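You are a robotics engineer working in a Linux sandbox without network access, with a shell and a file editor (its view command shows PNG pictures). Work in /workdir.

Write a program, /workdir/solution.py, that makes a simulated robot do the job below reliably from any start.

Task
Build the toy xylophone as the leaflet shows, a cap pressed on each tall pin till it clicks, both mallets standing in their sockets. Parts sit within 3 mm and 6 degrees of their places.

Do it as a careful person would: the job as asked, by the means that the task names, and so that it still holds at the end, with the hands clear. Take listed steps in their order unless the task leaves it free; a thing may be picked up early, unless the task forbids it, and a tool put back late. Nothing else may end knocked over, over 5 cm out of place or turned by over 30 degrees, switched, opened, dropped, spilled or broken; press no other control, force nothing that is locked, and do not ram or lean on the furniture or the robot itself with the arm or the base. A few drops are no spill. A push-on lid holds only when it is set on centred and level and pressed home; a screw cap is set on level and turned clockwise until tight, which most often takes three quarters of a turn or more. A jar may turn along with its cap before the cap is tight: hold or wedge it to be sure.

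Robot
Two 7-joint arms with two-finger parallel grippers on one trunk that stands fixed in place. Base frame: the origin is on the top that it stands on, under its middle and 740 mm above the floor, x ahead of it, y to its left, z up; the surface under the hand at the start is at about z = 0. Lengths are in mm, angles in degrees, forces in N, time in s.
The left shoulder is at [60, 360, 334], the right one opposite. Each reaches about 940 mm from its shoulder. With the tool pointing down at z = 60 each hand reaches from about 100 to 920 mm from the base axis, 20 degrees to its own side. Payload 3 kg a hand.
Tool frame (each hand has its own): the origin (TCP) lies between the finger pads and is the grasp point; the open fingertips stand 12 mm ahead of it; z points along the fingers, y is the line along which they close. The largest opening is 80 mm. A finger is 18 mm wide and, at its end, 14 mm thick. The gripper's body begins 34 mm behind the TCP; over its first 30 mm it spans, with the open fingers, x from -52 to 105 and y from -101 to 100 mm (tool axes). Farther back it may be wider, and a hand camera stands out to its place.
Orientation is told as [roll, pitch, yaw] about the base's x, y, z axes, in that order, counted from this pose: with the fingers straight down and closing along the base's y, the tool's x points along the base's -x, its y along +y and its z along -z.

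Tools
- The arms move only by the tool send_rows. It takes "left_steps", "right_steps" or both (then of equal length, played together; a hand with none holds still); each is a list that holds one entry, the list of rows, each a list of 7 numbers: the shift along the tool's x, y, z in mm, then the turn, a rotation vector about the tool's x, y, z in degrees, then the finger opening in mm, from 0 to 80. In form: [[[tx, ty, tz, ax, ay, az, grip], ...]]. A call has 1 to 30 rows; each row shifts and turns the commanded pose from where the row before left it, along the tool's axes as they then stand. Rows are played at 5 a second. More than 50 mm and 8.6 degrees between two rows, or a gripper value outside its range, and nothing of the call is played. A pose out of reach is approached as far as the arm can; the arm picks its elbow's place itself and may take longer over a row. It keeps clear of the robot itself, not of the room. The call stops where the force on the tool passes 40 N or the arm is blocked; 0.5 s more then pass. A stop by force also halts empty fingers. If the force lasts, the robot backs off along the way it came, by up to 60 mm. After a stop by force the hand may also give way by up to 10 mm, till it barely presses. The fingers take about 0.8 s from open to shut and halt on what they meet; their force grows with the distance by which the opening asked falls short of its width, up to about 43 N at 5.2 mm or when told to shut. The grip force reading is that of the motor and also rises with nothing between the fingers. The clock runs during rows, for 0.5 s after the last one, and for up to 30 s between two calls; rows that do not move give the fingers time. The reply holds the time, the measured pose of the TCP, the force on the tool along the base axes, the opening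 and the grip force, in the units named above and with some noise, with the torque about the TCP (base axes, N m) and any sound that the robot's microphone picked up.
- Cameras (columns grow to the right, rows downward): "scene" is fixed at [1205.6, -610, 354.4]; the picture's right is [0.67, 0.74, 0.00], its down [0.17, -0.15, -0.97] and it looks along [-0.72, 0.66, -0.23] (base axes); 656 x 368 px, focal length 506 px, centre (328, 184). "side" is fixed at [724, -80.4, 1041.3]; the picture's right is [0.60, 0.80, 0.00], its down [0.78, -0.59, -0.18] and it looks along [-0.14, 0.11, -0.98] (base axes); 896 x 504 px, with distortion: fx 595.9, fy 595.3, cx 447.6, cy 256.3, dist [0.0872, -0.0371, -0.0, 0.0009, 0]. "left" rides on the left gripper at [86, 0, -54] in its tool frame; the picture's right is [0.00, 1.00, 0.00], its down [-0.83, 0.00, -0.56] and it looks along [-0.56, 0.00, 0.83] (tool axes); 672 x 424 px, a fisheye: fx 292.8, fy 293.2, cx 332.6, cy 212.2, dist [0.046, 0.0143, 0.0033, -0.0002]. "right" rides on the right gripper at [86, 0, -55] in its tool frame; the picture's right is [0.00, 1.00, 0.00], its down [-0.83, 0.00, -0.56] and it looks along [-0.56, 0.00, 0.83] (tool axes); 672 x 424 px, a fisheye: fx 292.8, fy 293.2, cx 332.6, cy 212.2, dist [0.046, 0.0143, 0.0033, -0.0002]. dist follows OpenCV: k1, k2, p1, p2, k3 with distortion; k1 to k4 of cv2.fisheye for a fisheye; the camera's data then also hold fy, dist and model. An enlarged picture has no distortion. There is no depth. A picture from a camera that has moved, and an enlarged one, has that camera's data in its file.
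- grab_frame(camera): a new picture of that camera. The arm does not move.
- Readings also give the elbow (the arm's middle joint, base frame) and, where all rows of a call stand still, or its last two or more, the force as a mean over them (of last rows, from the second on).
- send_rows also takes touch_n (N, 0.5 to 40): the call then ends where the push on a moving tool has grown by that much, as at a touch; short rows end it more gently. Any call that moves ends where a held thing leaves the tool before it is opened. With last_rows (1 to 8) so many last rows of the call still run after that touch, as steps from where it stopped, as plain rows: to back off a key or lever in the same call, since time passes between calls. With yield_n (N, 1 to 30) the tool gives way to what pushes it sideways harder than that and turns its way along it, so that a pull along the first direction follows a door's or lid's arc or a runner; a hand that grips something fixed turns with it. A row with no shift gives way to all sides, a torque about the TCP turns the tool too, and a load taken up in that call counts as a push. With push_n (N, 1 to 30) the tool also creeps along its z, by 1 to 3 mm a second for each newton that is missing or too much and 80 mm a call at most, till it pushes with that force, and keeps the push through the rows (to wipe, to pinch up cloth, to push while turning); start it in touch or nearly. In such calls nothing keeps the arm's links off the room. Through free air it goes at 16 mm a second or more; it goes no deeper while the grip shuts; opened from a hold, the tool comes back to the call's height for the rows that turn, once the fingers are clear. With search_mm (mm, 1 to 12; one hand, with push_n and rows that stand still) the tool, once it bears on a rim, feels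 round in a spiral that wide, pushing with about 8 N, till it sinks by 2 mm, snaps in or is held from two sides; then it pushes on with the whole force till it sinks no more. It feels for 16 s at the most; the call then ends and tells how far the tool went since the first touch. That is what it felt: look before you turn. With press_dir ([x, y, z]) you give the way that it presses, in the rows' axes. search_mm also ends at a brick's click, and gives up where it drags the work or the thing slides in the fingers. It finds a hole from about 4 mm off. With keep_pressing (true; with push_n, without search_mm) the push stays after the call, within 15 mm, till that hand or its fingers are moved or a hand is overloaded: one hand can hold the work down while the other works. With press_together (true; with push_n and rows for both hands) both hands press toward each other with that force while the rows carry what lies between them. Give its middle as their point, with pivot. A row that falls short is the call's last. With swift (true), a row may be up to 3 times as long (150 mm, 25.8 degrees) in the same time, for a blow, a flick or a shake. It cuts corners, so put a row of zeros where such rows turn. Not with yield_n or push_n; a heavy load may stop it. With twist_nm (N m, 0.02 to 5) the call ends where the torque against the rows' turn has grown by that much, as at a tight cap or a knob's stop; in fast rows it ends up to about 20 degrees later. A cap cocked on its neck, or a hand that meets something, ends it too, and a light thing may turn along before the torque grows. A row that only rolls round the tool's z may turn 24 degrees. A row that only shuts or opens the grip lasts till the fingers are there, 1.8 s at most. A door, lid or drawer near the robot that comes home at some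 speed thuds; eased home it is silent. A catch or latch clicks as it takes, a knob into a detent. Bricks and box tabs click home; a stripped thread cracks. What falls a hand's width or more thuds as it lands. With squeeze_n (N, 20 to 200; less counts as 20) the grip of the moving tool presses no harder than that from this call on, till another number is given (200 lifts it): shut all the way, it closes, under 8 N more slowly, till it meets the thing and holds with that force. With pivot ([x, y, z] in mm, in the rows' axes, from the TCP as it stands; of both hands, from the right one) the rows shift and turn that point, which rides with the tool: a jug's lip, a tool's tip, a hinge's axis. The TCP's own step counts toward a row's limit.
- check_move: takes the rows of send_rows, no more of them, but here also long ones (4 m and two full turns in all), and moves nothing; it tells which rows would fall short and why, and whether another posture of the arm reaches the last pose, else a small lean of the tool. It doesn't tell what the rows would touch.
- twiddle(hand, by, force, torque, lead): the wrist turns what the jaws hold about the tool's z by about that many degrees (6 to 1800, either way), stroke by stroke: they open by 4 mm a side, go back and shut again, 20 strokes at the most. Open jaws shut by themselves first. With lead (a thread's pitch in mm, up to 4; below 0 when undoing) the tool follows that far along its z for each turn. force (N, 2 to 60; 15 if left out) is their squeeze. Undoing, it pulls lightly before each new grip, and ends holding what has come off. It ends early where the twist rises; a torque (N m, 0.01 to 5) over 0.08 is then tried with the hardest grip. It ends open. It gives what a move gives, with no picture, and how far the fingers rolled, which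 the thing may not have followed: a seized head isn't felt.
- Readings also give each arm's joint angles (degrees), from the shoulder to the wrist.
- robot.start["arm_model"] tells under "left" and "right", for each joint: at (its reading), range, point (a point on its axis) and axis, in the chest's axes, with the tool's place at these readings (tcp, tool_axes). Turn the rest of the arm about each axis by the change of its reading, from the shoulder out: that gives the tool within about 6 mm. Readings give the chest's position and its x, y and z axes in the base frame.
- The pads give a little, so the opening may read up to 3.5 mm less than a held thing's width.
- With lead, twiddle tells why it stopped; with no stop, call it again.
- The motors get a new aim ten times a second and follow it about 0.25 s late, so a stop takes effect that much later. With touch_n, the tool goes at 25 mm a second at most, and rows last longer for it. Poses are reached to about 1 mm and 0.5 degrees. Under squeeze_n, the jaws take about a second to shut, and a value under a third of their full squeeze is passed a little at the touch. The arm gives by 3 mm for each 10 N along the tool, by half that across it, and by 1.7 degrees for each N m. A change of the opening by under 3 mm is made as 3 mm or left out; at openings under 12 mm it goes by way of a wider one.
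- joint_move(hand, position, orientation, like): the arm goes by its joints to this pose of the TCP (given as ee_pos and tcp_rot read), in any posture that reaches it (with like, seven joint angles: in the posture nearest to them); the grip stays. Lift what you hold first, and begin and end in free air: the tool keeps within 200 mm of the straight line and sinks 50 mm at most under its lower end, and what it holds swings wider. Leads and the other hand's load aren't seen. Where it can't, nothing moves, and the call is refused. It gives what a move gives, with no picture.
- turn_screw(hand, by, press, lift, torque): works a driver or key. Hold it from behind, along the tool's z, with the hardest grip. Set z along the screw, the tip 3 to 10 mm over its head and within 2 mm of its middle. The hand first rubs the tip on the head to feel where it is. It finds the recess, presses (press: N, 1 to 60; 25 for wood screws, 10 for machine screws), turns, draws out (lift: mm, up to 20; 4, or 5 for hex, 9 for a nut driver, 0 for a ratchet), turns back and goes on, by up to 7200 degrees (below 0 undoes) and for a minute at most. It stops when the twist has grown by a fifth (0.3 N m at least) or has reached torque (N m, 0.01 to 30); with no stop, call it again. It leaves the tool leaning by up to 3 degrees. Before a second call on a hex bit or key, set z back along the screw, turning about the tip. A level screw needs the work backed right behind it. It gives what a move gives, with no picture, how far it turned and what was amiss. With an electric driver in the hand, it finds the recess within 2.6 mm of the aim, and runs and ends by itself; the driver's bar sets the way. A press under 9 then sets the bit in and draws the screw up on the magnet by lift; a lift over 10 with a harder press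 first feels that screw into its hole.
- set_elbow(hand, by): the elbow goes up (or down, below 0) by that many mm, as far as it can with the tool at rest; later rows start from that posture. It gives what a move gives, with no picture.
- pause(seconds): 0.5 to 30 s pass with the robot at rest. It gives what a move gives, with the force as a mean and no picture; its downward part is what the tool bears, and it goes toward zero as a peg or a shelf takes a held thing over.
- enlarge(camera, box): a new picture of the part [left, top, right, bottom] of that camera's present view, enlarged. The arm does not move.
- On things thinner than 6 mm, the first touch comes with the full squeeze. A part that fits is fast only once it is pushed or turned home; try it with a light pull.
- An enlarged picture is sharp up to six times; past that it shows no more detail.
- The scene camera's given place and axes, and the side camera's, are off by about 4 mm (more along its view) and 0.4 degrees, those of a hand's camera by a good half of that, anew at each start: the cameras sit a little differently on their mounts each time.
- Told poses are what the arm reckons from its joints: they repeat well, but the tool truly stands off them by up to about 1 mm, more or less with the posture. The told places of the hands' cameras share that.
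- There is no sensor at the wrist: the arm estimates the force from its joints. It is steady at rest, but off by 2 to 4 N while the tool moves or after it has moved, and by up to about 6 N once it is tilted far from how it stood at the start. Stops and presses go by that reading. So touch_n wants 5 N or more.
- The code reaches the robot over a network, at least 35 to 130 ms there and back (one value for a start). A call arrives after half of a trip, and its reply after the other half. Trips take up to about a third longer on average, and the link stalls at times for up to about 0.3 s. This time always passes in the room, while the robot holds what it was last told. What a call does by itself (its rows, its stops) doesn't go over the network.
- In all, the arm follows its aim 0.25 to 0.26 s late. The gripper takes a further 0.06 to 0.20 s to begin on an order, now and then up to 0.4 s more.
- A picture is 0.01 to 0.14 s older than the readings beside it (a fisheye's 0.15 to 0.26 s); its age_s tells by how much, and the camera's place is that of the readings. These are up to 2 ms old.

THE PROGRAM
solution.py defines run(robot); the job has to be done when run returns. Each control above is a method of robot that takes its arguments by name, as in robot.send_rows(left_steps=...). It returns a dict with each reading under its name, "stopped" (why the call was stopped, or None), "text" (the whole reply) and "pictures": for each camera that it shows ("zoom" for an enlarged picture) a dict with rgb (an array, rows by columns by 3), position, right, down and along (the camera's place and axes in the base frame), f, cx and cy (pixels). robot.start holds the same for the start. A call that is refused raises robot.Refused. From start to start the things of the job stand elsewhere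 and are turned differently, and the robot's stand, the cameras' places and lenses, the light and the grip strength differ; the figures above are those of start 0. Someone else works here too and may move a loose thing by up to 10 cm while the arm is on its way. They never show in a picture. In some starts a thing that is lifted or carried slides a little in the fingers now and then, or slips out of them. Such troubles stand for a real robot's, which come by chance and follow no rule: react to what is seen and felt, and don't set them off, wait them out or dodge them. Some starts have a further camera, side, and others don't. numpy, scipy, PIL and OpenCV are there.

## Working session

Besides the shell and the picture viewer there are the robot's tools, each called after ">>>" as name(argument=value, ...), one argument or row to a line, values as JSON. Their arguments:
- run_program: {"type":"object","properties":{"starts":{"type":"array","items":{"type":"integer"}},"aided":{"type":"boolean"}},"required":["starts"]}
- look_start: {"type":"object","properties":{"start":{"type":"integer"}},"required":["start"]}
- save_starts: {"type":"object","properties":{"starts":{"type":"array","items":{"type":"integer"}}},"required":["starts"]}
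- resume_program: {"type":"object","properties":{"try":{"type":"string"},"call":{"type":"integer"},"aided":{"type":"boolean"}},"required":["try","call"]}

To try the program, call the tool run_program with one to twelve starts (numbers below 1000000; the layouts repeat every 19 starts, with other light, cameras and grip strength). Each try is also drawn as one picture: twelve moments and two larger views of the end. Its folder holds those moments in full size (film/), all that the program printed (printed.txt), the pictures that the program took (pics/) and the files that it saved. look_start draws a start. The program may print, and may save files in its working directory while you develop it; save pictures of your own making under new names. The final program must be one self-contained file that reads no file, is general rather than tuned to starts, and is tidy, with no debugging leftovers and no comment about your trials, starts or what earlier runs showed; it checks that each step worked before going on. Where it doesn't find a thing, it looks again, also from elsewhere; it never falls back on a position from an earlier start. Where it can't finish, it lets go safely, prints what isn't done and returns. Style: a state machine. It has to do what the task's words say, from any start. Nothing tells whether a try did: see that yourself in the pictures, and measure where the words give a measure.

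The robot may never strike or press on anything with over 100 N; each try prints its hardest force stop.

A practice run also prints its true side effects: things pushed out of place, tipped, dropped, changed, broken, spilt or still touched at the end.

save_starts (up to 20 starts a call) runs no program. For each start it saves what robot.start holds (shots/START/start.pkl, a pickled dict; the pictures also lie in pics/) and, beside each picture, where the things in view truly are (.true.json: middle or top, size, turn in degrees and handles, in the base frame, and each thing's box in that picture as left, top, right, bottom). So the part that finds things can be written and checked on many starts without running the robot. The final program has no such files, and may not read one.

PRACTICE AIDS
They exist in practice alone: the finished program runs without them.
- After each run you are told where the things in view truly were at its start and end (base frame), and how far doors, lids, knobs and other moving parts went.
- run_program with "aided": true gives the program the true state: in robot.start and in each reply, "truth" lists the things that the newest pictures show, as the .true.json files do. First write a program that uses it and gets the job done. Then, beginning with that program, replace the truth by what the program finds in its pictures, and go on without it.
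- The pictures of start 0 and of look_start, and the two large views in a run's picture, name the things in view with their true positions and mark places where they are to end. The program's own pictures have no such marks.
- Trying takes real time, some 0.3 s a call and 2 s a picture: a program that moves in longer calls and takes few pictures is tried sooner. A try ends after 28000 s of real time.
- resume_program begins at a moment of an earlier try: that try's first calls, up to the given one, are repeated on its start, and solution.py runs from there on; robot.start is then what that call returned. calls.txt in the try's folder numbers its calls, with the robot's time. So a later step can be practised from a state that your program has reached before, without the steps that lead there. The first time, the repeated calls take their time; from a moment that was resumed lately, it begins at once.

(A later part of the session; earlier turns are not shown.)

```bash
cd /workdir; cat src/d_parts.py
```

```text
# ---------------------------------------------------------------- the parts

ON_TABLE, ANYHOW = (20, 20, 0, 0, 0, 20), (10, 10, 10, 20, 20, 20)
ON_RAILS = RAIL_TOP + BAR_HEIGHT / 2
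LEAST_PITCH, MOST_PITCH, EDGE_LEAN = -25.0, 42.0, 28.0
RELAY_COST = 14.0


class Part:
    """A loose or seated part. A grip is the pose of the tool in the part's axes.

    Each kind tells its `solids` as pictures show them (and `details` that only close-ups show), a `cloud` of points
    to keep clear of, its `grips` with what speaks against each, how it lies on the table, and how to find it there.
    `on_table`, `in_hand` and `slipped` are its freedoms in a fit. A close fit must reach `least_merit` when it lies flat,
    `least_held` before it is seated, and `least_seated` afterwards.
    A `doubtful` part may have fallen and lie anyhow; once it is `examined`, its pose is known from several views.
    """
    details, least_held = [], 0.0
    slips = list(itertools.product((0, -6, 6), (0,), (0, -7, 7, -15, 15)))

    def __init__(self, pose=None):
        self.pose, self.doubtful, self.examined = pose or self.lying(0, 0, 0), False, False

    def at(self, pose):
        """A part of the same kind in another place."""
        other = copy.copy(self)
        other.pose, other.doubtful, other.examined = pose, False, False
        return other

    def covers(self):
        return [solid.at(self.pose) for solid in self.solids if solid.layer != MARK]

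    def like(self, other):
        return self.name == other.name

    def release(self, grip):
        """Where the tool lets go to lay the part at the table's origin, and how the part will lie then."""
        rest = self.lying(0, 0, 0)
        return rest @ grip, rest

    def just_above_table(self, spin, grip):
        """The pose of a tool, turned by `spin`, that holds the part just above the table's origin."""
        tool = Pose(R=spin)
        held = tool @ grip.inverse
        low = min(held(self.solids[0].points)[:, 2].min(), lowest(tool, finger_boxes(self.width_at(grip))) - 1)
        return Pose((-held.p[0], -held.p[1], -low), spin)

    def offsets(self, view, seat, least):
        """How far the part is from its seat, or None if no fit of the `least` quality shows it there."""
        seen = fit([view], self.solids[:1], seat, (2, 2, 2, 0, 0, 0), (4, 2, 1))
        return seen.pose.p[None] - seat.p if seen.quality > least and seen.pose.distance(seat) < 6 else None

    def find_in_hand(self, view, pose):
        """Fits a held part to a close-up. It may have slid or swung between the fingers since it was at `pose`."""
        solids, pinch = self.solids + self.details, view.tool.nudged(z=4)
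        first = fit([view], solids, pose, self.in_hand, (2.5, 1.5, 0.8, 0.5))
        if first.merit > 0.94:
            return first
        starts = [pinch.nudged(rx=roll, ry=lean) @ pinch.inverse @ pose.nudged(x=shift) for shift, roll, lean in self.slips]
        starts = [start for start in starts if np.linalg.norm(start(self.cloud) - pinch.p, axis=1).min() < 20]
        fits = [fit([view], solids, start, self.slipped, (4, 2.5, 1.5, 0.8, 0.5)) for start in starts]
        other = max((f for f in fits if f.length > 0.35 * first.length), key=lambda f: f.merit, default=first)
        return other if other.merit > max(first.merit + 0.06, 0.65) else first


class Bar(Part):
    """Origin in the middle, x along the bar."""
    least_merit, least_held, least_seated = 0.72, 0.6, 0.78
    on_table, in_hand, slipped = ON_TABLE, (8, 0.5, 2, 0.5, 8, 0.5), (8, 0.5, 4, 0.5, 6, 0.5)
    slips = list(itertools.product(range(-72, 73, 9), (0,), (0, -8, 8, -17, 17, -27, 27)))

    def __init__(self, colour, pose=None):
        super().__init__(pose)
        self.colour, self.name, self.half = colour, f"{colour} bar", BARS[colour] / 2
        self.holes = np.array([(side * HOLE_AT * BARS[colour], 0, BAR_HEIGHT / 2) for side in (-1, 1)])
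        ys, zs = (-BAR_WIDTH / 2, BAR_WIDTH / 2), (-BAR_HEIGHT / 2, BAR_HEIGHT / 2)
        self.solids = [Solid(box((-self.half, self.half), ys, zs), colour),
                       *(Solid(lathe((HOLE_RADIUS, 0)) + hole, "hole", MARK) for hole in self.holes)]
        self.cloud = np.vstack([box(steps(-self.half, self.half, 5), (*ys, 0), zs[1:]),
                                box(steps(-self.half, self.half, 10), ys, zs[:1])])
        self.marks = box(np.linspace(-0.9, 0.9, 6) * self.half, (0,), zs[1:])

    def grips(self):
        """Upright or slightly leaning anywhere along the bar; leaning far only outwards, near an end."""
        alongs = (0, -12, 12, -25, 25, 12 - self.half, self.half - 12)
        holds = list(itertools.product(alongs, (0, -10, 10, -20, 20), (7, 4.5), (0, 180)))
        holds += [(along, pitch, 6, 180 * (along < 0)) for along in alongs[3:] for pitch in (30, 37)]
        roll = min((0, 90, -90), key=lambda roll: angle_between(self.pose.nudged(rx=roll).R[:, 2], UP))
        top = (BAR_WIDTH if roll else BAR_HEIGHT) / 2
        return [(Pose(R=turn(x=roll)) @ tool_over(along, top - depth - abs(pitch) / 15, yaw, pitch),
                 (along / 18) ** 2 + (pitch / 7) ** 2 + 1.5 * (7 - depth)) for along, pitch, depth, yaw in holds]

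    def width_at(self, grip):
        return BAR_HEIGHT if abs(grip.R[2, 1]) > 0.7 else BAR_WIDTH

    def release(self, grip):
        """A bar that is held on its edge is let go leaning so far that it falls flat."""
        if self.width_at(grip) == BAR_WIDTH:
            return super().release(grip)
        leaning = turn(x=(EDGE_LEAN - 90) * np.sign(grip.R[1, 2]))
        return self.just_above_table(leaning @ grip.R, grip), self.lying(0, 0, 0)

    def lying(self, x, y, yaw):
        return upright(x, y, BAR_HEIGHT / 2, yaw)

    def offsets(self, view, seat, least):
        """How far each hole is from where it belongs, or None if the bar is not seen on its pins."""
        starts = [seat, seat.raised(4), seat.nudged(z=3, ry=4), seat.nudged(z=3, ry=-4)]
        fits = [fit([view], self.solids[:1], start, (3, 3, 3, 1, 3, 2), (3, 1.5, 1)) for start in starts]
        best = max(fits, key=lambda f: f.support + 0.05 * (f is fits[0]))
        offsets = best.pose(self.holes) - seat(self.holes)
        return offsets if best.quality > least and np.abs(offsets[:, :2]).max() < 2.5 else None

    def matches(self, plan):
        beside = [rectangle(-self.half, self.half, y - 3, y + 3) for y in (-24, 24)]
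        ends = [rectangle(x - 4, x + 4, -10, 10) for x in (-self.half - 10, self.half + 10)]
        patches = [(self.colour, [rectangle(-self.half, self.half, -10, 10)], 1.0),
                   (self.colour, beside, -0.6), (self.colour, ends, -0.3)]
        return plan.matches(patches, range(0, 180, 5), 0.3, 40)[:2]

    def find(self, view, plan, covers):
        best = best_fit(fit([view], self.solids, self.lying(*pose.p[:2], pose.yaw), ON_TABLE, (8, 5, 3, 2, 1), covers)
                        for pose in self.matches(plan))
        sure = best and best.quality > 0.5 and best.merit > 0.6 and best.length > 100
        return [self.at(best.pose)] if sure else []

    def locate(self, views, near, covers):
        starts = [near.raised(-BAR_HEIGHT / 2).nudged(ry=pitch).nudged(rx=roll)
                  for pitch, roll in itertools.product((0, -12, 12, -25, 25), (0, -35, 35, 90))]
        best = best_fit(fit(views, self.solids[:1], start, ANYHOW, (8, 5, 3), covers) for start in starts)
        best = fit(views, self.solids[:1], best.pose, ANYHOW, (3, 1.5, 1), covers)
        if best.pose.p[2] < BAR_HEIGHT / 2 + 1.3:
            best.pose = self.lying(*best.pose.p[:2], best.pose.yaw)
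        return best if best.quality > 0.5 and best.length > 200 else None


class Cap(Part):
    """Origin in the middle, z out of the closed top."""
    name, least_merit, least_seated = "cap", 0.68, 0.45
    on_table, in_hand, slipped = (9, 9, 0, 0, 0, 0), (3, 0.3, 0.3, 0, 0.7, 0), (3, 1, 3, 0, 4, 0)
    solids = [Solid(lathe((6.5, -7.5), (7.9, -6.0), (CAP_RADIUS, 0), (CAP_RADIUS, 5.0), (5.5, 7.5)), "white")]
    details = [Solid(lathe(ring), "plain", MARK) for ring in ((5.5, 7.5), (6.5, -7.5), (3.7, -7.5))]
    cloud = lathe((CAP_RADIUS, -6.5), (CAP_RADIUS, 6.0), (3.0, 7.5), sides=12)
    marks = lathe((3.0, 5.0), sides=4)

    def grips(self):
        """A toppled cap is best taken at a slant, so that it can be set down slanting the other way."""
        axis = self.pose.R[:, 2]
        level, tilt = upright(*self.pose.p, heading(axis)), angle_between(axis, UP)
        yaws = range(0, 360, 15) if abs(tilt - 90) > 78 else (0, 90, 180, 270) if abs(tilt - 90) < 15 else (0, 180)
        pitches = (0, -15, 15) if tilt < 12 else (0, -15, 20, LEAST_PITCH, MOST_PITCH)
        grips = []
        for pitch, tips, shift, yaw in itertools.product(pitches, (3.5, 7) if tilt < 12 else (2, 6), (0, -4, 4), yaws):
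            grip = self.pose.inverse @ level @ tool_over(0, tips - CAP_HEIGHT / 2, yaw, pitch).nudged(x=shift)
            slant = (pitch / 5) ** 2 if tilt < 12 else RELAY_COST * round(self.put_tilt(grip) / 60)
            grips.append((grip, slant + tips - 2 + abs(shift)))
        return grips

    def width_at(self, grip):
        return 2 * CAP_RADIUS

    @staticmethod
    def put_pitch(grip):
        """The tool's pitch for setting the cap down, upright if it gets near enough to that, else on its side."""
        across, along, down = grip.R[2]
        lean = np.degrees(np.arctan2(across, -down))
        if not LEAST_PITCH - 26 < lean < MOST_PITCH + 26:
            lean -= 90 * np.sign(lean)
        return float(np.clip(lean, LEAST_PITCH, MOST_PITCH)) if abs(along) < 0.5 else 0.0

    def put_tilt(self, grip):
        """How far from upright the cap is when it is set down."""
        return angle_between(DOWN @ turn(y=self.put_pitch(grip)) @ grip.R[2], UP)

    def release(self, grip):
        tool = self.just_above_table(DOWN @ turn(y=self.put_pitch(grip)), grip)
        on_side = Pose((0, 0, CAP_RADIUS), axes(UP, tool.R @ grip.R[2] * (1, 1, 0)))
        return tool, self.lying(0, 0, 0) if self.put_tilt(grip) < 30 else on_side

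    def lying(self, x, y, yaw):
        return upright(x, y, CAP_HEIGHT / 2, yaw)

    @staticmethod
    def matches(plan):
        ring = [disc(22), disc(15)]
        around = ("felt", ring, 1.5) if plan.height > 20 else ("wood", ring, 0.3)
        return plan.matches([("white", [disc(7)], 1.0), ("grey", ring, -1.5), around], [0], 0.55, 15)

    def find(self, view, plan, covers):
        fits = [fit([view], self.solids, self.lying(*pose.p[:2], 0), self.on_table, (4, 2, 1), covers) for pose in self.matches(plan)]
        return [self.at(f.pose) for f in fits if f.support > 0.35 and f.fill > 0.25 and f.length > 25]

    def locate(self, views, near, covers):
        blob = fit(views, self.solids, near, (9, 9, 9, 0, 0, 0), (6, 4, 2), covers)
        turns = [(0, 0), (0, 180), *((yaw, 90) for yaw in range(0, 360, 30))]
        fits = [fit(views, self.solids + self.details, blob.pose.nudged(rz=yaw).nudged(ry=tilt), (2, 2, 2, 20, 20, 0),
                    (2, 1.5, 1, 0.6), covers) for yaw, tilt in turns]
        best = max(fits, key=lambda f: f.merit)
        if angle_between(best.pose.R[:, 2], UP) < 8:
            best.pose = Pose(best.pose.p)
        return best if best.support > 0.4 and best.fill > 0.25 and best.length > 50 else None


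class Mallet(Part):
    """Origin in the middle of the ball, x along the stick."""
    name, least_merit, least_seated = "mallet", 0.5, 0.45
    on_table, in_hand, slipped = (3, 3, 0, 0, 0, 2.5), (1, 1, 1, 0, 4, 4), (3, 1, 3, 0, 4, 3)
    slips = list(itertools.product((0,), (0, -4, 4), (0, -4, 4, -8, 8, -13, 13, -19, 19)))
    ball = Solid(lathe(*[(BALL_RADIUS * np.sin(t), BALL_RADIUS * np.cos(t)) for t in steps(0, np.pi, 0.13)], sides=48), "red")
    stick = Solid(lathe((STICK_RADIUS, BALL_RADIUS), (STICK_RADIUS, STICK_END - 1.5), (STICK_RADIUS - 1.5, STICK_END))
                  @ turn(y=90).T, "plain")
    solids = [ball, stick]
    cloud = np.vstack([ball.points[::11], lathe(*[(STICK_RADIUS, x) for x in steps(16, STICK_END, 8)], sides=8) @ turn(y=90).T])
    marks = lathe((5.0, 5.0), sides=4)
    by_ball, tipped = Pose((-2, 0, 0), turn(y=90)), tool_over(0, -11, 180, 30)

    def grips(self):
        """By the stick, or by the ball where no hand gets at the stick."""
        fall = np.sin(np.radians(MALLET_SLOPE))
        by_stick = [(tool_over(along, max(along * fall - 12, -7.5), yaw, pitch), ((along - 82) / 15) ** 2 + (pitch / 7) ** 2)
                    for along in (82, 72, 92, 65, 102, 50, 35, 120) for pitch in (0, -10, 10, -20, 20) for yaw in (180, 0)]
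        return by_stick + [(tool_over(0, -11, flip + yaw, pitch), 15 + (yaw / 15) ** 2 + (pitch / 10) ** 2)
                           for flip in (0, 180) for yaw in (0, -15, 15, -30, 30) for pitch in (0, -15, 15, -22, -30, 30)]

    def release(self, grip):
        return super().release(self.tipped if self.hangs(grip) else grip)

    @staticmethod
    def hangs(grip):
        """Whether the stick runs along the fingers."""
        return angle_between(grip.R[:, 2], (1, 0, 0)) < 45

    def width_at(self, grip):
        return 2 * (BALL_RADIUS if grip.p[0] < BALL_RADIUS else STICK_RADIUS)

    def lying(self, x, y, yaw):
        return upright(x, y, BALL_RADIUS, yaw).nudged(ry=MALLET_SLOPE)

    @staticmethod
    def matches(plan):
        return plan.matches([("red", [disc(12)], 1.0), ("red", [disc(27), disc(21)], -2.0)], [0], 0.5, 30)[:4]

    def find(self, view, plan, covers):
        found = []
        for pose in self.matches(plan):
            ball = fit([view], [self.ball], upright(*pose.p[:2], BALL_RADIUS, 0), (9, 9, 0, 0, 0, 0), (6, 3, 1.5), covers)
            if ball.quality > 0.4 and ball.length > 30:
                start = self.with_stick([view], ball.pose.p, [MALLET_SLOPE], covers)
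                found.append(fit([view], self.solids, start, self.on_table, (3, 1.5, 1), covers))
        return [self.at(f.pose) for f in found if f.quality > 0.55]

    def locate(self, views, near, covers):
        ball = fit(views, [self.ball], near, (9, 9, 9, 0, 0, 0), (6, 3, 1.5), covers)
        if ball.quality < 0.4 or ball.length < 60:
            return None
        steepest = np.degrees(np.arctan2(ball.pose.p[2] - STICK_RADIUS, STICK_END))
        start = self.with_stick(views, ball.pose.p, steps(-30, steepest, 5), covers)
        best = fit(views, self.solids, start, (2, 2, 2, 0, 4, 4), (4, 3, 1.5, 1), covers)
        return best if best.quality > 0.5 else None

    def with_stick(self, views, ball, slopes, covers):
        """The pose of a mallet with this ball whose stick shows best."""
        poses = [upright(*ball, yaw).nudged(ry=slope) for slope in slopes for yaw in np.arange(0, 360, 1.5)]
        return poses[sum(self.stick_scores(view, poses, covers) for view in views).argmax()]

    @staticmethod
    def stick_scores(view, poses, covers):
        """How well two long edges show for each pose, a stick's width apart, with lit wood between them."""
        grid = box(steps(25, STICK_END - 5, 3), np.arange(-10, 11), (0,))
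        pixels = view.pixels(np.array([pose(grid) for pose in poses]))
        rgb = sample(view.rgb, pixels).reshape(len(poses), -1, 21, 3)
        seen = sample(view.without(covers), pixels, cv2.INTER_NEAREST).reshape(rgb.shape[:3]).min(2)
        core = rgb[:, :, 7:14].mean(2)
        shade = np.log(rgb.sum(-1) + 20) * (seen * (likeness(core, "wood") + likeness(core, "yellow")))[..., None]
        score = 0
        for stretch in np.array_split(shade, 3, axis=1):
            slope = np.abs(np.median(stretch[..., 2:] - stretch[..., :-2], axis=1))
            lit = np.median(stretch[..., 8:13].mean(-1) - stretch[..., [1, 2, 18, 19]].mean(-1), axis=1)
            score = score + (slope[:, :7].max(1) * slope[:, -7:].max(1)) ** 0.25 * np.clip(1 + 3 * lit, 0.3, 1.3)
        return score


@dataclass(eq=False)
class Step:
    """One part of the leaflet and its seat in the frame's axes."""
    part: Part
    seat: Pose
    words: str
    placed: bool = False
    done: bool = False
    troubles: int = 0
    set_downs: int = 0


def leaflet_steps():
    bars = [Step(Bar(c), upright(pin_place(c)[0], 0, ON_RAILS, 90), f"the {c} bar on its pins") for c in BARS]
    caps = [Step(Cap(), Pose((*pin_place(c), CAP_SEAT)), f"a cap on the {c} bar's tall pin") for c in BARS]
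    mallets = [Step(Mallet(), Pose((*socket, PLATE_TOP + STICK_END), turn(y=90)), f"a mallet in socket {number}")
               for number, socket in enumerate(SOCKETS, 1)]
    return bars + caps + mallets
```

```bash
cd /workdir; cat src/c_vision.py
```

```text
# ---------------------------------------------------------------- vision

PALETTE = dict(wood=(145, 113, 77), grey=(200, 189, 168), red=(160, 50, 44), orange=(187, 108, 46),
               yellow=(195, 161, 55), green=(84, 133, 70), teal=(46, 121, 106), blue=(55, 88, 133),
               purple=(117, 76, 132), pink=(193, 109, 127))
SHEEN = dict(wood=0.0, grey=0.0, red=0.25, orange=0.2, yellow=0.4, green=0.5, teal=0.4, blue=0.4, purple=0.4, pink=0.35)


def chroma(rgb):
    rgb = np.asarray(rgb, np.float32) + 2
    return rgb / rgb.sum(-1, keepdims=True)


def palette_shares(rgb):
    """How likely each colour of the palette is for each pixel. Sheen may have shifted a colour towards grey."""
    hues = chroma(list(PALETTE.values()))
    paling = (hues[1] - hues) * np.array(list(SHEEN.values()), np.float32)[:, None]
    tint, extent = chroma(rgb), (paling ** 2).sum(1)
    along = tint @ paling.T - (hues * paling).sum(1)
    paled = np.clip(along / (extent + 1e-9), 0, 1)
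    near = (2 * tint @ hues.T - (hues ** 2).sum(1) + paled * (2 * along - paled * extent)) / (2 * 0.025 ** 2)
    near = np.exp(near - near.max(-1, keepdims=True))
    return near / near.sum(-1, keepdims=True)


def likeness(rgb, look, shares=None):
    """How well pixels, balanced on the table's wood, match a look: 0 to 1."""
    shade = rgb.sum(-1) / sum(PALETTE["wood"])
    if look == "hole":
        return np.clip(-0.7 * np.log(shade + 0.02) + 0.4, 0, 3)
    shares = palette_shares(rgb) if shares is None else shares
    share = shares[..., list(PALETTE).index(look if look in PALETTE else "grey")]
    if look == "felt":
        return share * np.clip((1.0 - shade) / 0.25, 0, 1)
    if look == "white":
        return share * np.clip((shade - 0.4) / 0.3, 0, 1)
    return share


def balanced(rgb):
    """The picture scaled so that the table's wood takes its reference colour."""
    sample = rgb[::4, ::4].reshape(-1, 3).astype(np.float32)
    sample = sample[(sample.sum(1) > 100) & (sample.max(1) < 250)]
    tints, wood = chroma(sample), np.array(PALETTE["wood"], np.float32)
    for radius in (0.06, 0.04, 0.03, 0.02, 0.02):
        near = np.linalg.norm(tints - chroma(wood), axis=1) < radius
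        if near.sum() > 200:
            wood = np.median(sample[near], axis=0)
    return rgb * (np.array(PALETTE["wood"], np.float32) / wood)


class View:
    """One picture of a hand's camera. `mount` corrects the camera's told place, in the camera's axes."""

    def __init__(self, picture, tool, opening, mount):
        self.rgb, self.tool = balanced(picture["rgb"]), tool
        self.camera = Pose(picture["position"], np.column_stack([picture[k] for k in ("right", "down", "along")])) @ mount
        self.focal = np.array([picture["f"], picture.get("fy", picture["f"])])
        self.centre = np.array([picture["cx"], picture["cy"]]) - 0.5
        self.fisheye = picture["dist"] if picture.get("model") == "fisheye" else None
        rows, columns = np.indices(self.rgb.shape[:2])
        near_rim = np.hypot(columns - self.centre[0], rows - self.centre[1]) > self.focal[0]
        beyond_lens = near_rim & (picture["rgb"].max(-1) <= 8)
        self.clear = cv2.erode((~beyond_lens).astype(np.uint8), np.ones((7, 7), np.uint8), borderValue=0)
        self.clear = self.without([solid.at(tool) for solid in hand_solids(opening)])

    def remounted(self, mount):
        other = copy.copy(self)
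        other.camera = self.camera @ mount
        return other

    def project(self, q):
        """Pixels of points given in the camera's axes."""
        if self.fisheye is None:
            flat = q[..., :2] / np.maximum(q[..., 2:], 1)
        else:
            radius = np.linalg.norm(q[..., :2], axis=-1, keepdims=True) + 1e-9
            t = np.minimum(np.arctan2(radius, q[..., 2:]), 1.6)
            flat = q[..., :2] / radius * t * (1 + sum(k * t ** (2 * i + 2) for i, k in enumerate(self.fisheye)))
        return np.clip(flat * self.focal + self.centre, -8000, 8000)

    def pixels(self, points):
        return self.project(self.camera.inverse(points))

    def paint(self, image, solid, value):
        polygon = np.round(self.pixels(outline(solid.points, self.camera.p, 4.0)[0])).astype(np.int32)
        cv2.fillPoly(image, [polygon], value)
        cv2.polylines(image, [polygon], True, value, 3)

    def without(self, solids):
        """The mask of usable pixels, less those that these solids cover."""
        mask = self.clear.copy()
        for solid in solids:
            self.paint(mask, solid, 0)
        return mask

    def ranking(self, solids, covers):
        """Numbers solids from front to back. Returns a picture of the foremost number at each pixel, and the numbers."""
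        order = sorted(solids, key=lambda s: (s.layer, np.linalg.norm(s.points.mean(0) - self.camera.p)), reverse=True)
        ranks, foremost = {id(s): len(order) - i for i, s in enumerate(order)}, np.full(self.clear.shape, 255, np.uint8)
        for solid in order[1:]:
            if solid.layer != MARK:
                self.paint(foremost, solid, ranks[id(solid)])
        return foremost * self.without(covers), [ranks[id(s)] for s in solids]

    def sees(self, points, mask=None):
        return sample(self.clear if mask is None else mask, self.pixels(points)[None], cv2.INTER_NEAREST)[0] > 0


def sample(image, pixels, how=cv2.INTER_LINEAR):
    return cv2.remap(image, pixels.astype(np.float32), None, how)


def outline(points, eye, spacing):
    """Points along the silhouette of a convex solid seen from `eye`, and the direction in which it runs there."""
    sight = unit(unit(points - eye).mean(0))
    local = (points - eye) @ axes((0.3, 0.5, 0.1), sight)
    flat = local[:, :2] / np.maximum(local[:, 2:], 1e-3)
    corners = points[cv2.convexHull((1000 * flat).astype(np.float32), returnPoints=False)[:, 0]]
    sides = np.roll(corners, -1, 0) - corners
    lengths = np.linalg.norm(sides, axis=1)
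    ends = np.cumsum(lengths)
    along = steps(0, ends[-1], min(spacing, ends[-1] / 16))[:-1] + 0.01
    side = np.searchsorted(ends, along)
    direction = unit(sides[side])
    return corners[side] + direction * (along - ends[side] + lengths[side])[:, None], direction


@dataclass
class Edges:
    """Outline points of a thing in its own axes, with the edges that one picture shows near them."""
    view: View
    points: np.ndarray
    normals: np.ndarray
    targets: np.ndarray
    scale: np.ndarray
    found: np.ndarray
    filled: np.ndarray

    def misfit(self, pose, mount):
        """How far, in mm, each point lies from its edge."""
        pixels = self.view.project(((self.view.camera @ mount).inverse @ pose)(self.points))
        return ((pixels - self.targets) * self.normals).sum(1) * self.scale

    def sides(self):
        """For each point, which of the four sides of the outline it lies on in the picture."""
        return np.round(np.arctan2(*self.normals.T) / (np.pi / 2)).astype(int) % 4


def find_edges(view, foremost, rank, solid, pose, span):
    """Looks up to `span` mm to either side of the solid's outline for a step from its look to another."""
    points, direction = outline(solid.points, pose.inverse(view.camera.p), 2.0)
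    pixels = view.pixels(pose(points))
    normals = unit(view.pixels(pose(points + 0.2 * direction)) - pixels) @ np.array([[0, -1], [1, 0]])
    scale = np.linalg.norm(pose(points) - view.camera.p, axis=1) / view.focal[0]
    reach = int(np.ceil(2 * max(span / np.median(scale), 1.5)))
    offsets = np.arange(-reach - 5, reach + 6) / 2
    comb = pixels[:, None] + normals[:, None] * offsets[:, None]
    usable = sample(foremost, comb, cv2.INTER_NEAREST) >= rank
    profile = cv2.GaussianBlur(sample(view.rgb, comb), (5, 3), 1.0, sigmaY=0.6)
    step = np.linalg.norm(profile[:, 6:-4] - profile[:, 4:-6], axis=-1) / (profile[:, 5:-5].sum(-1) + 100)
    score = step * (usable[:, :-10] & usable[:, 10:] & usable[:, 5:-5])
    alike = np.ones(usable.shape) if solid.look == "plain" else likeness(profile, solid.look)
    score = score * np.clip(0.15 + alike[:, :-10] - alike[:, 10:], 0, 0.75)
    best = (score * (1 - 0.4 * (offsets[5:-5] / offsets[-6]) ** 2)).argmax(1)
    rows, inner = np.arange(len(best)), np.clip(best, 1, 2 * reach - 1)
    before, peak, after = (step[rows, inner + i] for i in (-1, 0, 1))
    fine = np.clip(0.5 * (before - after) / np.minimum(before - 2 * peak + after, -1e-6), -1, 1)
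    targets = pixels + normals * ((inner + fine - reach) / 2)[:, None]
    found = (best == inner) & (score[rows, best] > 0) & (peak > 0.01)
    seen = usable[:, reach:reach + 11].all(1)
    return Edges(view, points[seen], normals[seen], targets[seen], scale[seen], found[seen], alike[seen, reach])


@dataclass
class Fit:
    """A fitted pose. Of the `length` outline points in sight, a share `support` lies on edges and a share `fill`
    has the right look on its inner side. `balance` is the support when each side of each piece counts the same."""
    pose: Pose
    mount: Pose
    length: int
    support: float = 0.0
    fill: float = 0.0
    balance: float = 0.0

    @property
    def quality(self):
        return self.support * min(1.0, self.fill + 0.3)

    @property
    def merit(self):
        return (self.support + 2 * self.balance) / 3

    @property
    def evidence(self):
        return self.quality * np.sqrt(self.length)


def fit(views, solids, pose, freedom, spans, covers=(), mount_freedom=(0,) * 6):
    """Moves a thing until its outline lies on the edges in the pictures, looking less far in each of `spans`.

    `freedom` tells how far it may be expected to shift along and turn about each of its axes. `covers` are other
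    solids, in the base frame, that hide parts of it. With `mount_freedom` the camera's place is fitted too.
    """
    freedom = np.array([*freedom, *mount_freedom], float)
    basis = np.eye(12)[freedom > 0]
    stiffness = np.diag(freedom[freedom > 0] ** -2.0)
    rankings = [view.ranking([solid.at(pose) for solid in solids], covers) for view in views]
    x, edges = np.zeros(12), []

    def placed(x):
        return pose.nudged(*x[:6]), Pose().nudged(*x[6:])

    def misfits(x):
        return np.concatenate([e.misfit(*placed(x)) for e in edges])

    for span in spans:
        now, mount = placed(x)
        edges = [find_edges(view, foremost, rank, solid, view.camera @ (view.camera @ mount).inverse @ now, span)
                 for view, (foremost, ranks) in zip(views, rankings) for solid, rank in zip(solids, ranks)
                 if solid.faces(pose.inverse(view.camera.p))]
        found, scale = (np.concatenate([getattr(e, name) for e in edges]) for name in ("found", "scale"))
        if found.sum() < 6:
            return Fit(pose, Pose(), len(found))
        misfit = misfits(x)
        slopes = np.column_stack([(misfits(x + 0.01 * b) - misfit) / 0.01 for b in basis])
        change = np.zeros(len(basis))
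        for softness in (1.0, 0.5, 0.3, 0.2, 0.2):
            left = misfit + slopes @ change
            weight = found / (1 + (left / np.maximum(softness * span, 0.5 * scale)) ** 2) / (0.5 + scale) ** 2
            change -= np.linalg.solve(slopes.T @ (slopes * weight[:, None]) + stiffness,
                                      slopes.T @ (left * weight) + stiffness @ (basis @ x + change))
        x = x + change @ basis
    on_edge = found & (np.abs(misfits(x)) < 0.3 + 0.7 * scale)
    filled = np.concatenate([e.filled for e in edges]) > 0.3
    sides = np.concatenate([4 * n + e.sides() for n, e in enumerate(edges)])
    counts = np.bincount(sides)
    balance = (np.bincount(sides, on_edge)[counts >= 3] / counts[counts >= 3]).sum() / max((counts >= 3).sum(), 1)
    return Fit(*placed(x), len(found), float(on_edge.mean()), float(filled.mean()), float(balance))


class Plan:
    """Views redrawn as seen from above, for a square of a level plane and a rim around it."""

    def __init__(self, views, centre, half, rim, height, cell, covers=()):
        self.cell, self.height, self.corner = cell, height, np.asarray(centre[:2], float) - half - rim
        xs, ys = np.meshgrid(*(c + np.arange(0, 2 * (half + rim), cell) for c in self.corner))
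        self.inside = np.maximum(abs(xs - centre[0]), abs(ys - centre[1])) <= half
        pixels = [view.pixels(np.dstack([xs, ys, np.full(xs.shape, height)])) for view in views]
        self.rgb = np.array([sample(view.rgb, p) for view, p in zip(views, pixels)])
        seen = np.array([sample(view.without(covers), p, cv2.INTER_NEAREST) for view, p in zip(views, pixels)], np.float32)
        self.weights, self.shares = seen / np.maximum(seen.sum(0), min(2, len(views))), palette_shares(self.rgb)

    def matches(self, patches, yaws, least, apart):
        """Poses in the square at which a pattern fits, best first.

        A patch is (look, polygons, weight) and adds its weight times the mean likeness inside its polygons.
        """
        maps = {look: (likeness(self.rgb, look, self.shares) * self.weights).sum(0, np.float32) for look in {p[0] for p in patches}}
        size = int(max(np.linalg.norm(polygon, axis=1).max() for p in patches for polygon in p[1]) / self.cell) + 2
        best, best_yaw = np.full(self.inside.shape, -np.inf, np.float32), np.zeros(self.inside.shape)
        for yaw in yaws:
            kernels = {look: 0 for look in maps}
            for look, polygons, weight in patches:
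                stamp = np.zeros((2 * size + 1,) * 2, np.uint8)
                cv2.fillPoly(stamp, [np.round(8 * (polygon @ turn(z=yaw)[:2, :2].T / self.cell + size)).astype(np.int32)
                                     for polygon in polygons], 1, shift=3)
                kernels[look] = kernels[look] + stamp.astype(np.float32) * (weight / int(stamp.sum()))
            score = sum(cv2.filter2D(maps[look], -1, kernels[look], borderType=cv2.BORDER_CONSTANT) for look in maps)
            best_yaw[score > best] = yaw
            best = np.maximum(best, score)
        found = []
        while best.max() > least and len(found) < 16:
            row, column = np.unravel_index(best.argmax(), best.shape)
            if self.inside[row, column]:
                place = self.corner + self.cell * np.array([column, row])
                found.append(upright(*place, self.height, best_yaw[row, column]))
            cv2.circle(best, (int(column), int(row)), int(apart / self.cell), -np.inf, -1)
        return found


def best_fit(fits):
    return max(fits, key=lambda f: f.evidence, default=None)


def rectangle(x0, x1, y0, y1):
    return np.array([(x0, y0), (x1, y0), (x1, y1), (x0, y1)], float)


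def disc(radius):
    return lathe((radius, 0))[:, :2]
```

```bash
cd /workdir; cat dev/trace.py; cat dev/dbg.py; cat dev/t49.py; cat dev/show.py; ls runs | tail -30
```

```text
# ======== dev tracing (not part of the final program)
import time as _time, pickle as _pickle, traceback as _tb, sys as _sys
_LOG=open('trace.txt','w');_S={'t':0,'n':0,'truth':[]}
def _log(*a): print(*a,file=_LOG,flush=True)
def _f(p): return '%s y%.1f t%.1f'%(np.round(p.p,1).tolist(),p.yaw,min(angle_between(p.R[:,2],UP),angle_between(p.R[:,2],-UP)))
class _Robot:
    def __init__(s,r): s._r=r;s.start=r.start;s.Refused=r.Refused
    def __getattr__(s,name):
        def call(**k):
            rep=getattr(s._r,name)(**k);_S['n']+=1;_S['t']=rep.get('t',_S['t'])
            if rep.get('truth'): _S['truth']=rep['truth']
            h='left' if 'left_steps' in k or k.get('hand')=='left' else 'right'
            opts={a:b for a,b in k.items() if 'steps' not in a and a!='press_dir'}
            if name in('send_rows','set_elbow','joint_move'):
                _log('  #%d %s %s %d %s ->'%(_S['n'],name[:4],h[0],len(k.get(h+'_steps',[[]])[0]),opts or ''),rep[h+'_ee_pos'],rep[h+'_tcp_rot'],'w',rep[h+'_grip_width'],'F',rep[h+'_force'],'q',[round(q) for q in rep[h+'_joint angles']],(rep['stopped'] or '')[:110],[l for l in rep['text'].splitlines() if l.startswith('heard')] or '')
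            elif name=='check_move':
                if 'fall short' in rep['text']: _log('  #%d check'%_S['n'],rep['text'][:200].replace('\n',' '))
            else: _log('  #%d'%_S['n'],name,k.get('camera'))
            return rep
        return call
_fit=fit
def fit(views,solids,pose,*a,**k):
    r=_fit(views,solids,pose,*a,**k);who=_sys._getframe(1).f_code.co_qualname
    if 'find' not in who and 'locate' not in who or who.endswith('find_in_hand'):
        d=pose.inverse@r.pose
        _log('    fit',who.split('.')[1] if '.' in who else who,_f(r.pose),'d',np.round(d.p,2).tolist(),np.round(turn_of(d.R),1).tolist(),'n%d s%.2f f%.2f b%.2f'%(r.length,r.support,r.fill,r.balance),*(['mount',r.mount.p.round(2),turn_of(r.mount.R).round(2)] if r.mount.p.any() else []))
    return r
def _wrap(name):
    f=getattr(Builder,name)
    def g(self):
        _log('STATE',name,self.step.words if self.step else '',self.arm.name,'t=%.0f'%_S['t'],'cpu=%.0f'%_time.process_time())
        try: nxt=f(self)
        except Trouble as e: _log('TROUBLE',e);raise
        if name in('choose','aim') and self.way: _log('    way',self.way.arm.name,'cost %.1f'%self.way.cost,_f(self.way.tool),'open',self.way.opening,'grip',_f(self.way.grip))
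        if name in('survey','calibrate'): _log('    frame',self.scene.frame and _f(self.scene.frame),'leaflet',self.scene.leaflet and _f(self.scene.leaflet),[(p.name,p.pose.p[:2].round().tolist()) for p in self.scene.loose])
        if name in('examine','search_fallen'):
            _log('    LOOSE',[(_f(p.pose),np.round(p.pose.R[:,2],2).tolist(),'D'*p.doubtful+'E'*p.examined) for p in self.candidates() if p.doubtful or p.examined],len(self.candidates()))
        return nxt
    setattr(Builder,name,g)
for _n in 'survey calibrate choose search search_fallen examine aim grasp deliver set_down seat_bar check_seat level_bar seat_cap click_cap hand_over seat_mallet recover inspect finish'.split(): _wrap(_n)
def run(robot):
    t=_time.time();b=_S['b']=Builder(_Robot(robot))
    try: b.run()
    except Exception: _log(_tb.format_exc());raise
    finally: _log('END real %.0f cpu %.0f'%(_time.time()-t,_time.process_time()),'done',sum(s.done for s in b.scene.steps),'troubles',sum(s.troubles for s in b.scene.steps))
import sys,json,glob,time;sys.path.insert(0,'/workdir/dev')
from main import *
NOM=Pose((86,0,-54),np.column_stack([(0,1,0),unit((-.83,0,-.56)),unit((-.56,0,.83))]))
def loadview(f,opening=26,mount=Pose()):
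    p=json.load(open(f[:-4]+'.json'));p['rgb']=cv2.imread(f)[...,::-1].copy()
    cam=Pose(p['position'],np.column_stack([p[k] for k in("right","down","along")]))
    v=View(p,cam@NOM.inverse,opening,mount);v.tool=cam@NOM.inverse;return v
def canvas(v,z=2): return cv2.resize(np.clip(v.rgb,0,255).astype(np.uint8),None,fx=z,fy=z,interpolation=cv2.INTER_CUBIC)
def draw(im,v,solids,pose,covers=(),z=2,span=1):
    m,rk=v.ranking([s.at(pose) for s in solids],covers)
    for s,k in zip(solids,rk):
        e=find_edges(v,m,k,s,pose,span)
        if not len(e.points): continue
        ok=e.found&(abs(e.misfit(pose,Pose()))<.3+.7*e.scale)
        for u,o in zip(v.pixels(pose(e.points)),ok):
            cv2.circle(im,tuple(np.round(((u+.5)*z-.5)*4).astype(int).tolist()),4,(0,255,0) if o else (255,0,255),-1,cv2.LINE_AA,2)
def save(ims,cols,out='/workdir/v/a.png',scale=1):
    h=max(i.shape[0] for i in ims);w=max(i.shape[1] for i in ims);M=np.zeros((-(-len(ims)//cols)*h,cols*w,3),np.uint8)
    for k,i in enumerate(ims): M[k//cols*h:k//cols*h+i.shape[0],k%cols*w:k%cols*w+i.shape[1]]=i
    cv2.imwrite(out,cv2.resize(M[...,::-1],None,fx=scale,fy=scale,interpolation=cv2.INTER_AREA))
import re,ast,os
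def records(run):
    """every picture of a run with what the trace says about that moment"""
    d=f'/workdir/runs/{run}';fs=[f for f in sorted(glob.glob(d+'/pics/*.png'),key=lambda f:int(os.path.basename(f).split('_')[0])) if not os.path.basename(f).startswith('000')]
    out=[];tool={};op={};mount={'left':Pose(),'right':Pose()};st=words='';cam=None
    for i,l in enumerate(open(d+'/trace.txt')):
        if l.startswith('STATE'): m=re.match(r'STATE (\S+) (.*) (left|right) t=',l);st,words=m.group(1),m.group(2)
        m=re.match(r'  #\d+ (?:send|set_|join) (l|r) .*-> (\[.*?\]) (\[.*?\]) w (\S+)',l)
        if m:
            h={'l':'left','r':'right'}[m.group(1)];tool[h]=Pose(ast.literal_eval(m.group(2)),Rotation.from_euler('xyz',ast.literal_eval(m.group(3)),degrees=True).as_matrix()@DOWN);op[h]=float(m.group(4))
        m=re.match(r'  #(\d+) (grab_frame|enlarge) (\w+)',l)
        if m:
            cam=m.group(3);out.append(dict(call=int(m.group(1)),file=fs[len(out)],state=st,words=words,arm=cam,tool=tool[cam],opening=op[cam],mount=mount[cam],zoom=m.group(2)=='enlarge',fits=[],after=[]))
        elif out:
            m=re.match(r'    fit (\S+) (\[.*?\]) y(\S+) .* s(\S+) f',l)
            if m: out[-1]['fits'].append((m.group(1),ast.literal_eval(m.group(2)),float(m.group(3)),float(m.group(4))))
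            else: out[-1]['after'].append(l)
        m=re.search(r'mount \[(.*?)\] \[(.*?)\]',l)
        if m: mount[cam]=mount[cam]@Pose(np.array(m.group(1).split(),float),turn(*np.array(m.group(2).split(),float)))
    return out
def view_of(r):
    p=json.load(open(r['file'][:-4]+'.json'));p['rgb']=cv2.imread(r['file'])[...,::-1].copy()
    return View(p,r['tool'],r['opening'],r['mount'])
def scene_at(r,frame,plus=0):
    sc=Scene();sc.frame=frame
    k=[s.words for s in sc.steps].index(r['words'])+plus
    for s in sc.steps[:k]: s.done=True
    return sc
def frame_of(r):
    f=[f for f in r['fits'] if f[0]=='track_frame'][-1];return upright(*f[1],f[2])
import re,glob,numpy as np,collections
D=collections.defaultdict(list)
for f in sorted(glob.glob('/workdir/runs/0[23]*/trace.txt')):
    run=f.split('/')[-2]
    if run<'020': continue
    cur=[];st=None;call=None
    def flush():
        if cur:
            first=cur[0];best=max(cur[1:],default=(0,0))
            use=best if best[0]>max(first[0]+.06,.65) else first
            kind='bar' if st[1].startswith('the') else 'cap' if 'a cap' in st[1] else 'mallet'
            D[kind].append((use[0],use[1],run,call,st[0],use is not first,use[2]))
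        cur.clear()
    for l in open(f):
        m=re.match(r'    fit find_in_hand .* d (\[.*?\]) .*s(\S+) f(\S+) b(\S+)',l)
        if m: s,_,b=map(float,m.groups()[1:]);cur.append(((s+2*b)/3,s,m.group(1)));continue
        flush()
        m=re.match(r'STATE (\S+) (.*) (left|right) t=',l)
        if m: st=m.groups()
        m=re.match(r'  #(\d+) enlarge',l)
        if m: call=int(m.group(1))
for k,v in D.items():
    m=np.array([x[0] for x in v]);print(k,len(v),np.percentile(m,[0,1,2,5,10,25,50]).round(2),'multi-start used',sum(x[5] for x in v))
    for x in sorted(v)[:14]: print('   %.2f s%.2f'%x[:2],*x[2:])
import sys,re
# show.py run 'text' occurrence before after : compact lines around a trace line
f=f'/workdir/runs/{sys.argv[1]}/trace.txt';L=open(f).read().splitlines()
idx=[i for i,l in enumerate(L) if sys.argv[2] in l][int(sys.argv[3])]
q=len(sys.argv)>6
for l in L[max(idx-int(sys.argv[4]),0):idx+int(sys.argv[5])+1]:
    if 'grab_frame' in l or 'enlarge' in l: print(l.split()[0],end=' ');continue
    if not q: l=re.sub(r' q \[.*?\]','',l)
    l=re.sub(r'stopped in row (\d+) \(\w+ hand\): ',r'STOP\1 ',l).replace('the force on the tool changed by as much as was asked; the','touch').replace(', ',',').replace('send ','').replace('  ->','')
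    print(l.strip()[:190])
029_start4
029_start6
030_start12
030_start16
030_start2
030_start8
031_start58
031_start59
031_start61
031_start62
031_start63
031_start64
031_start65
031_start66
031_start69
031_start73
031_start75
031_start79
032_start67
032_start68
032_start70
032_start71
032_start72
032_start74
032_start76
032_start83
032_start84
032_start92
032_start94
032_start98
```

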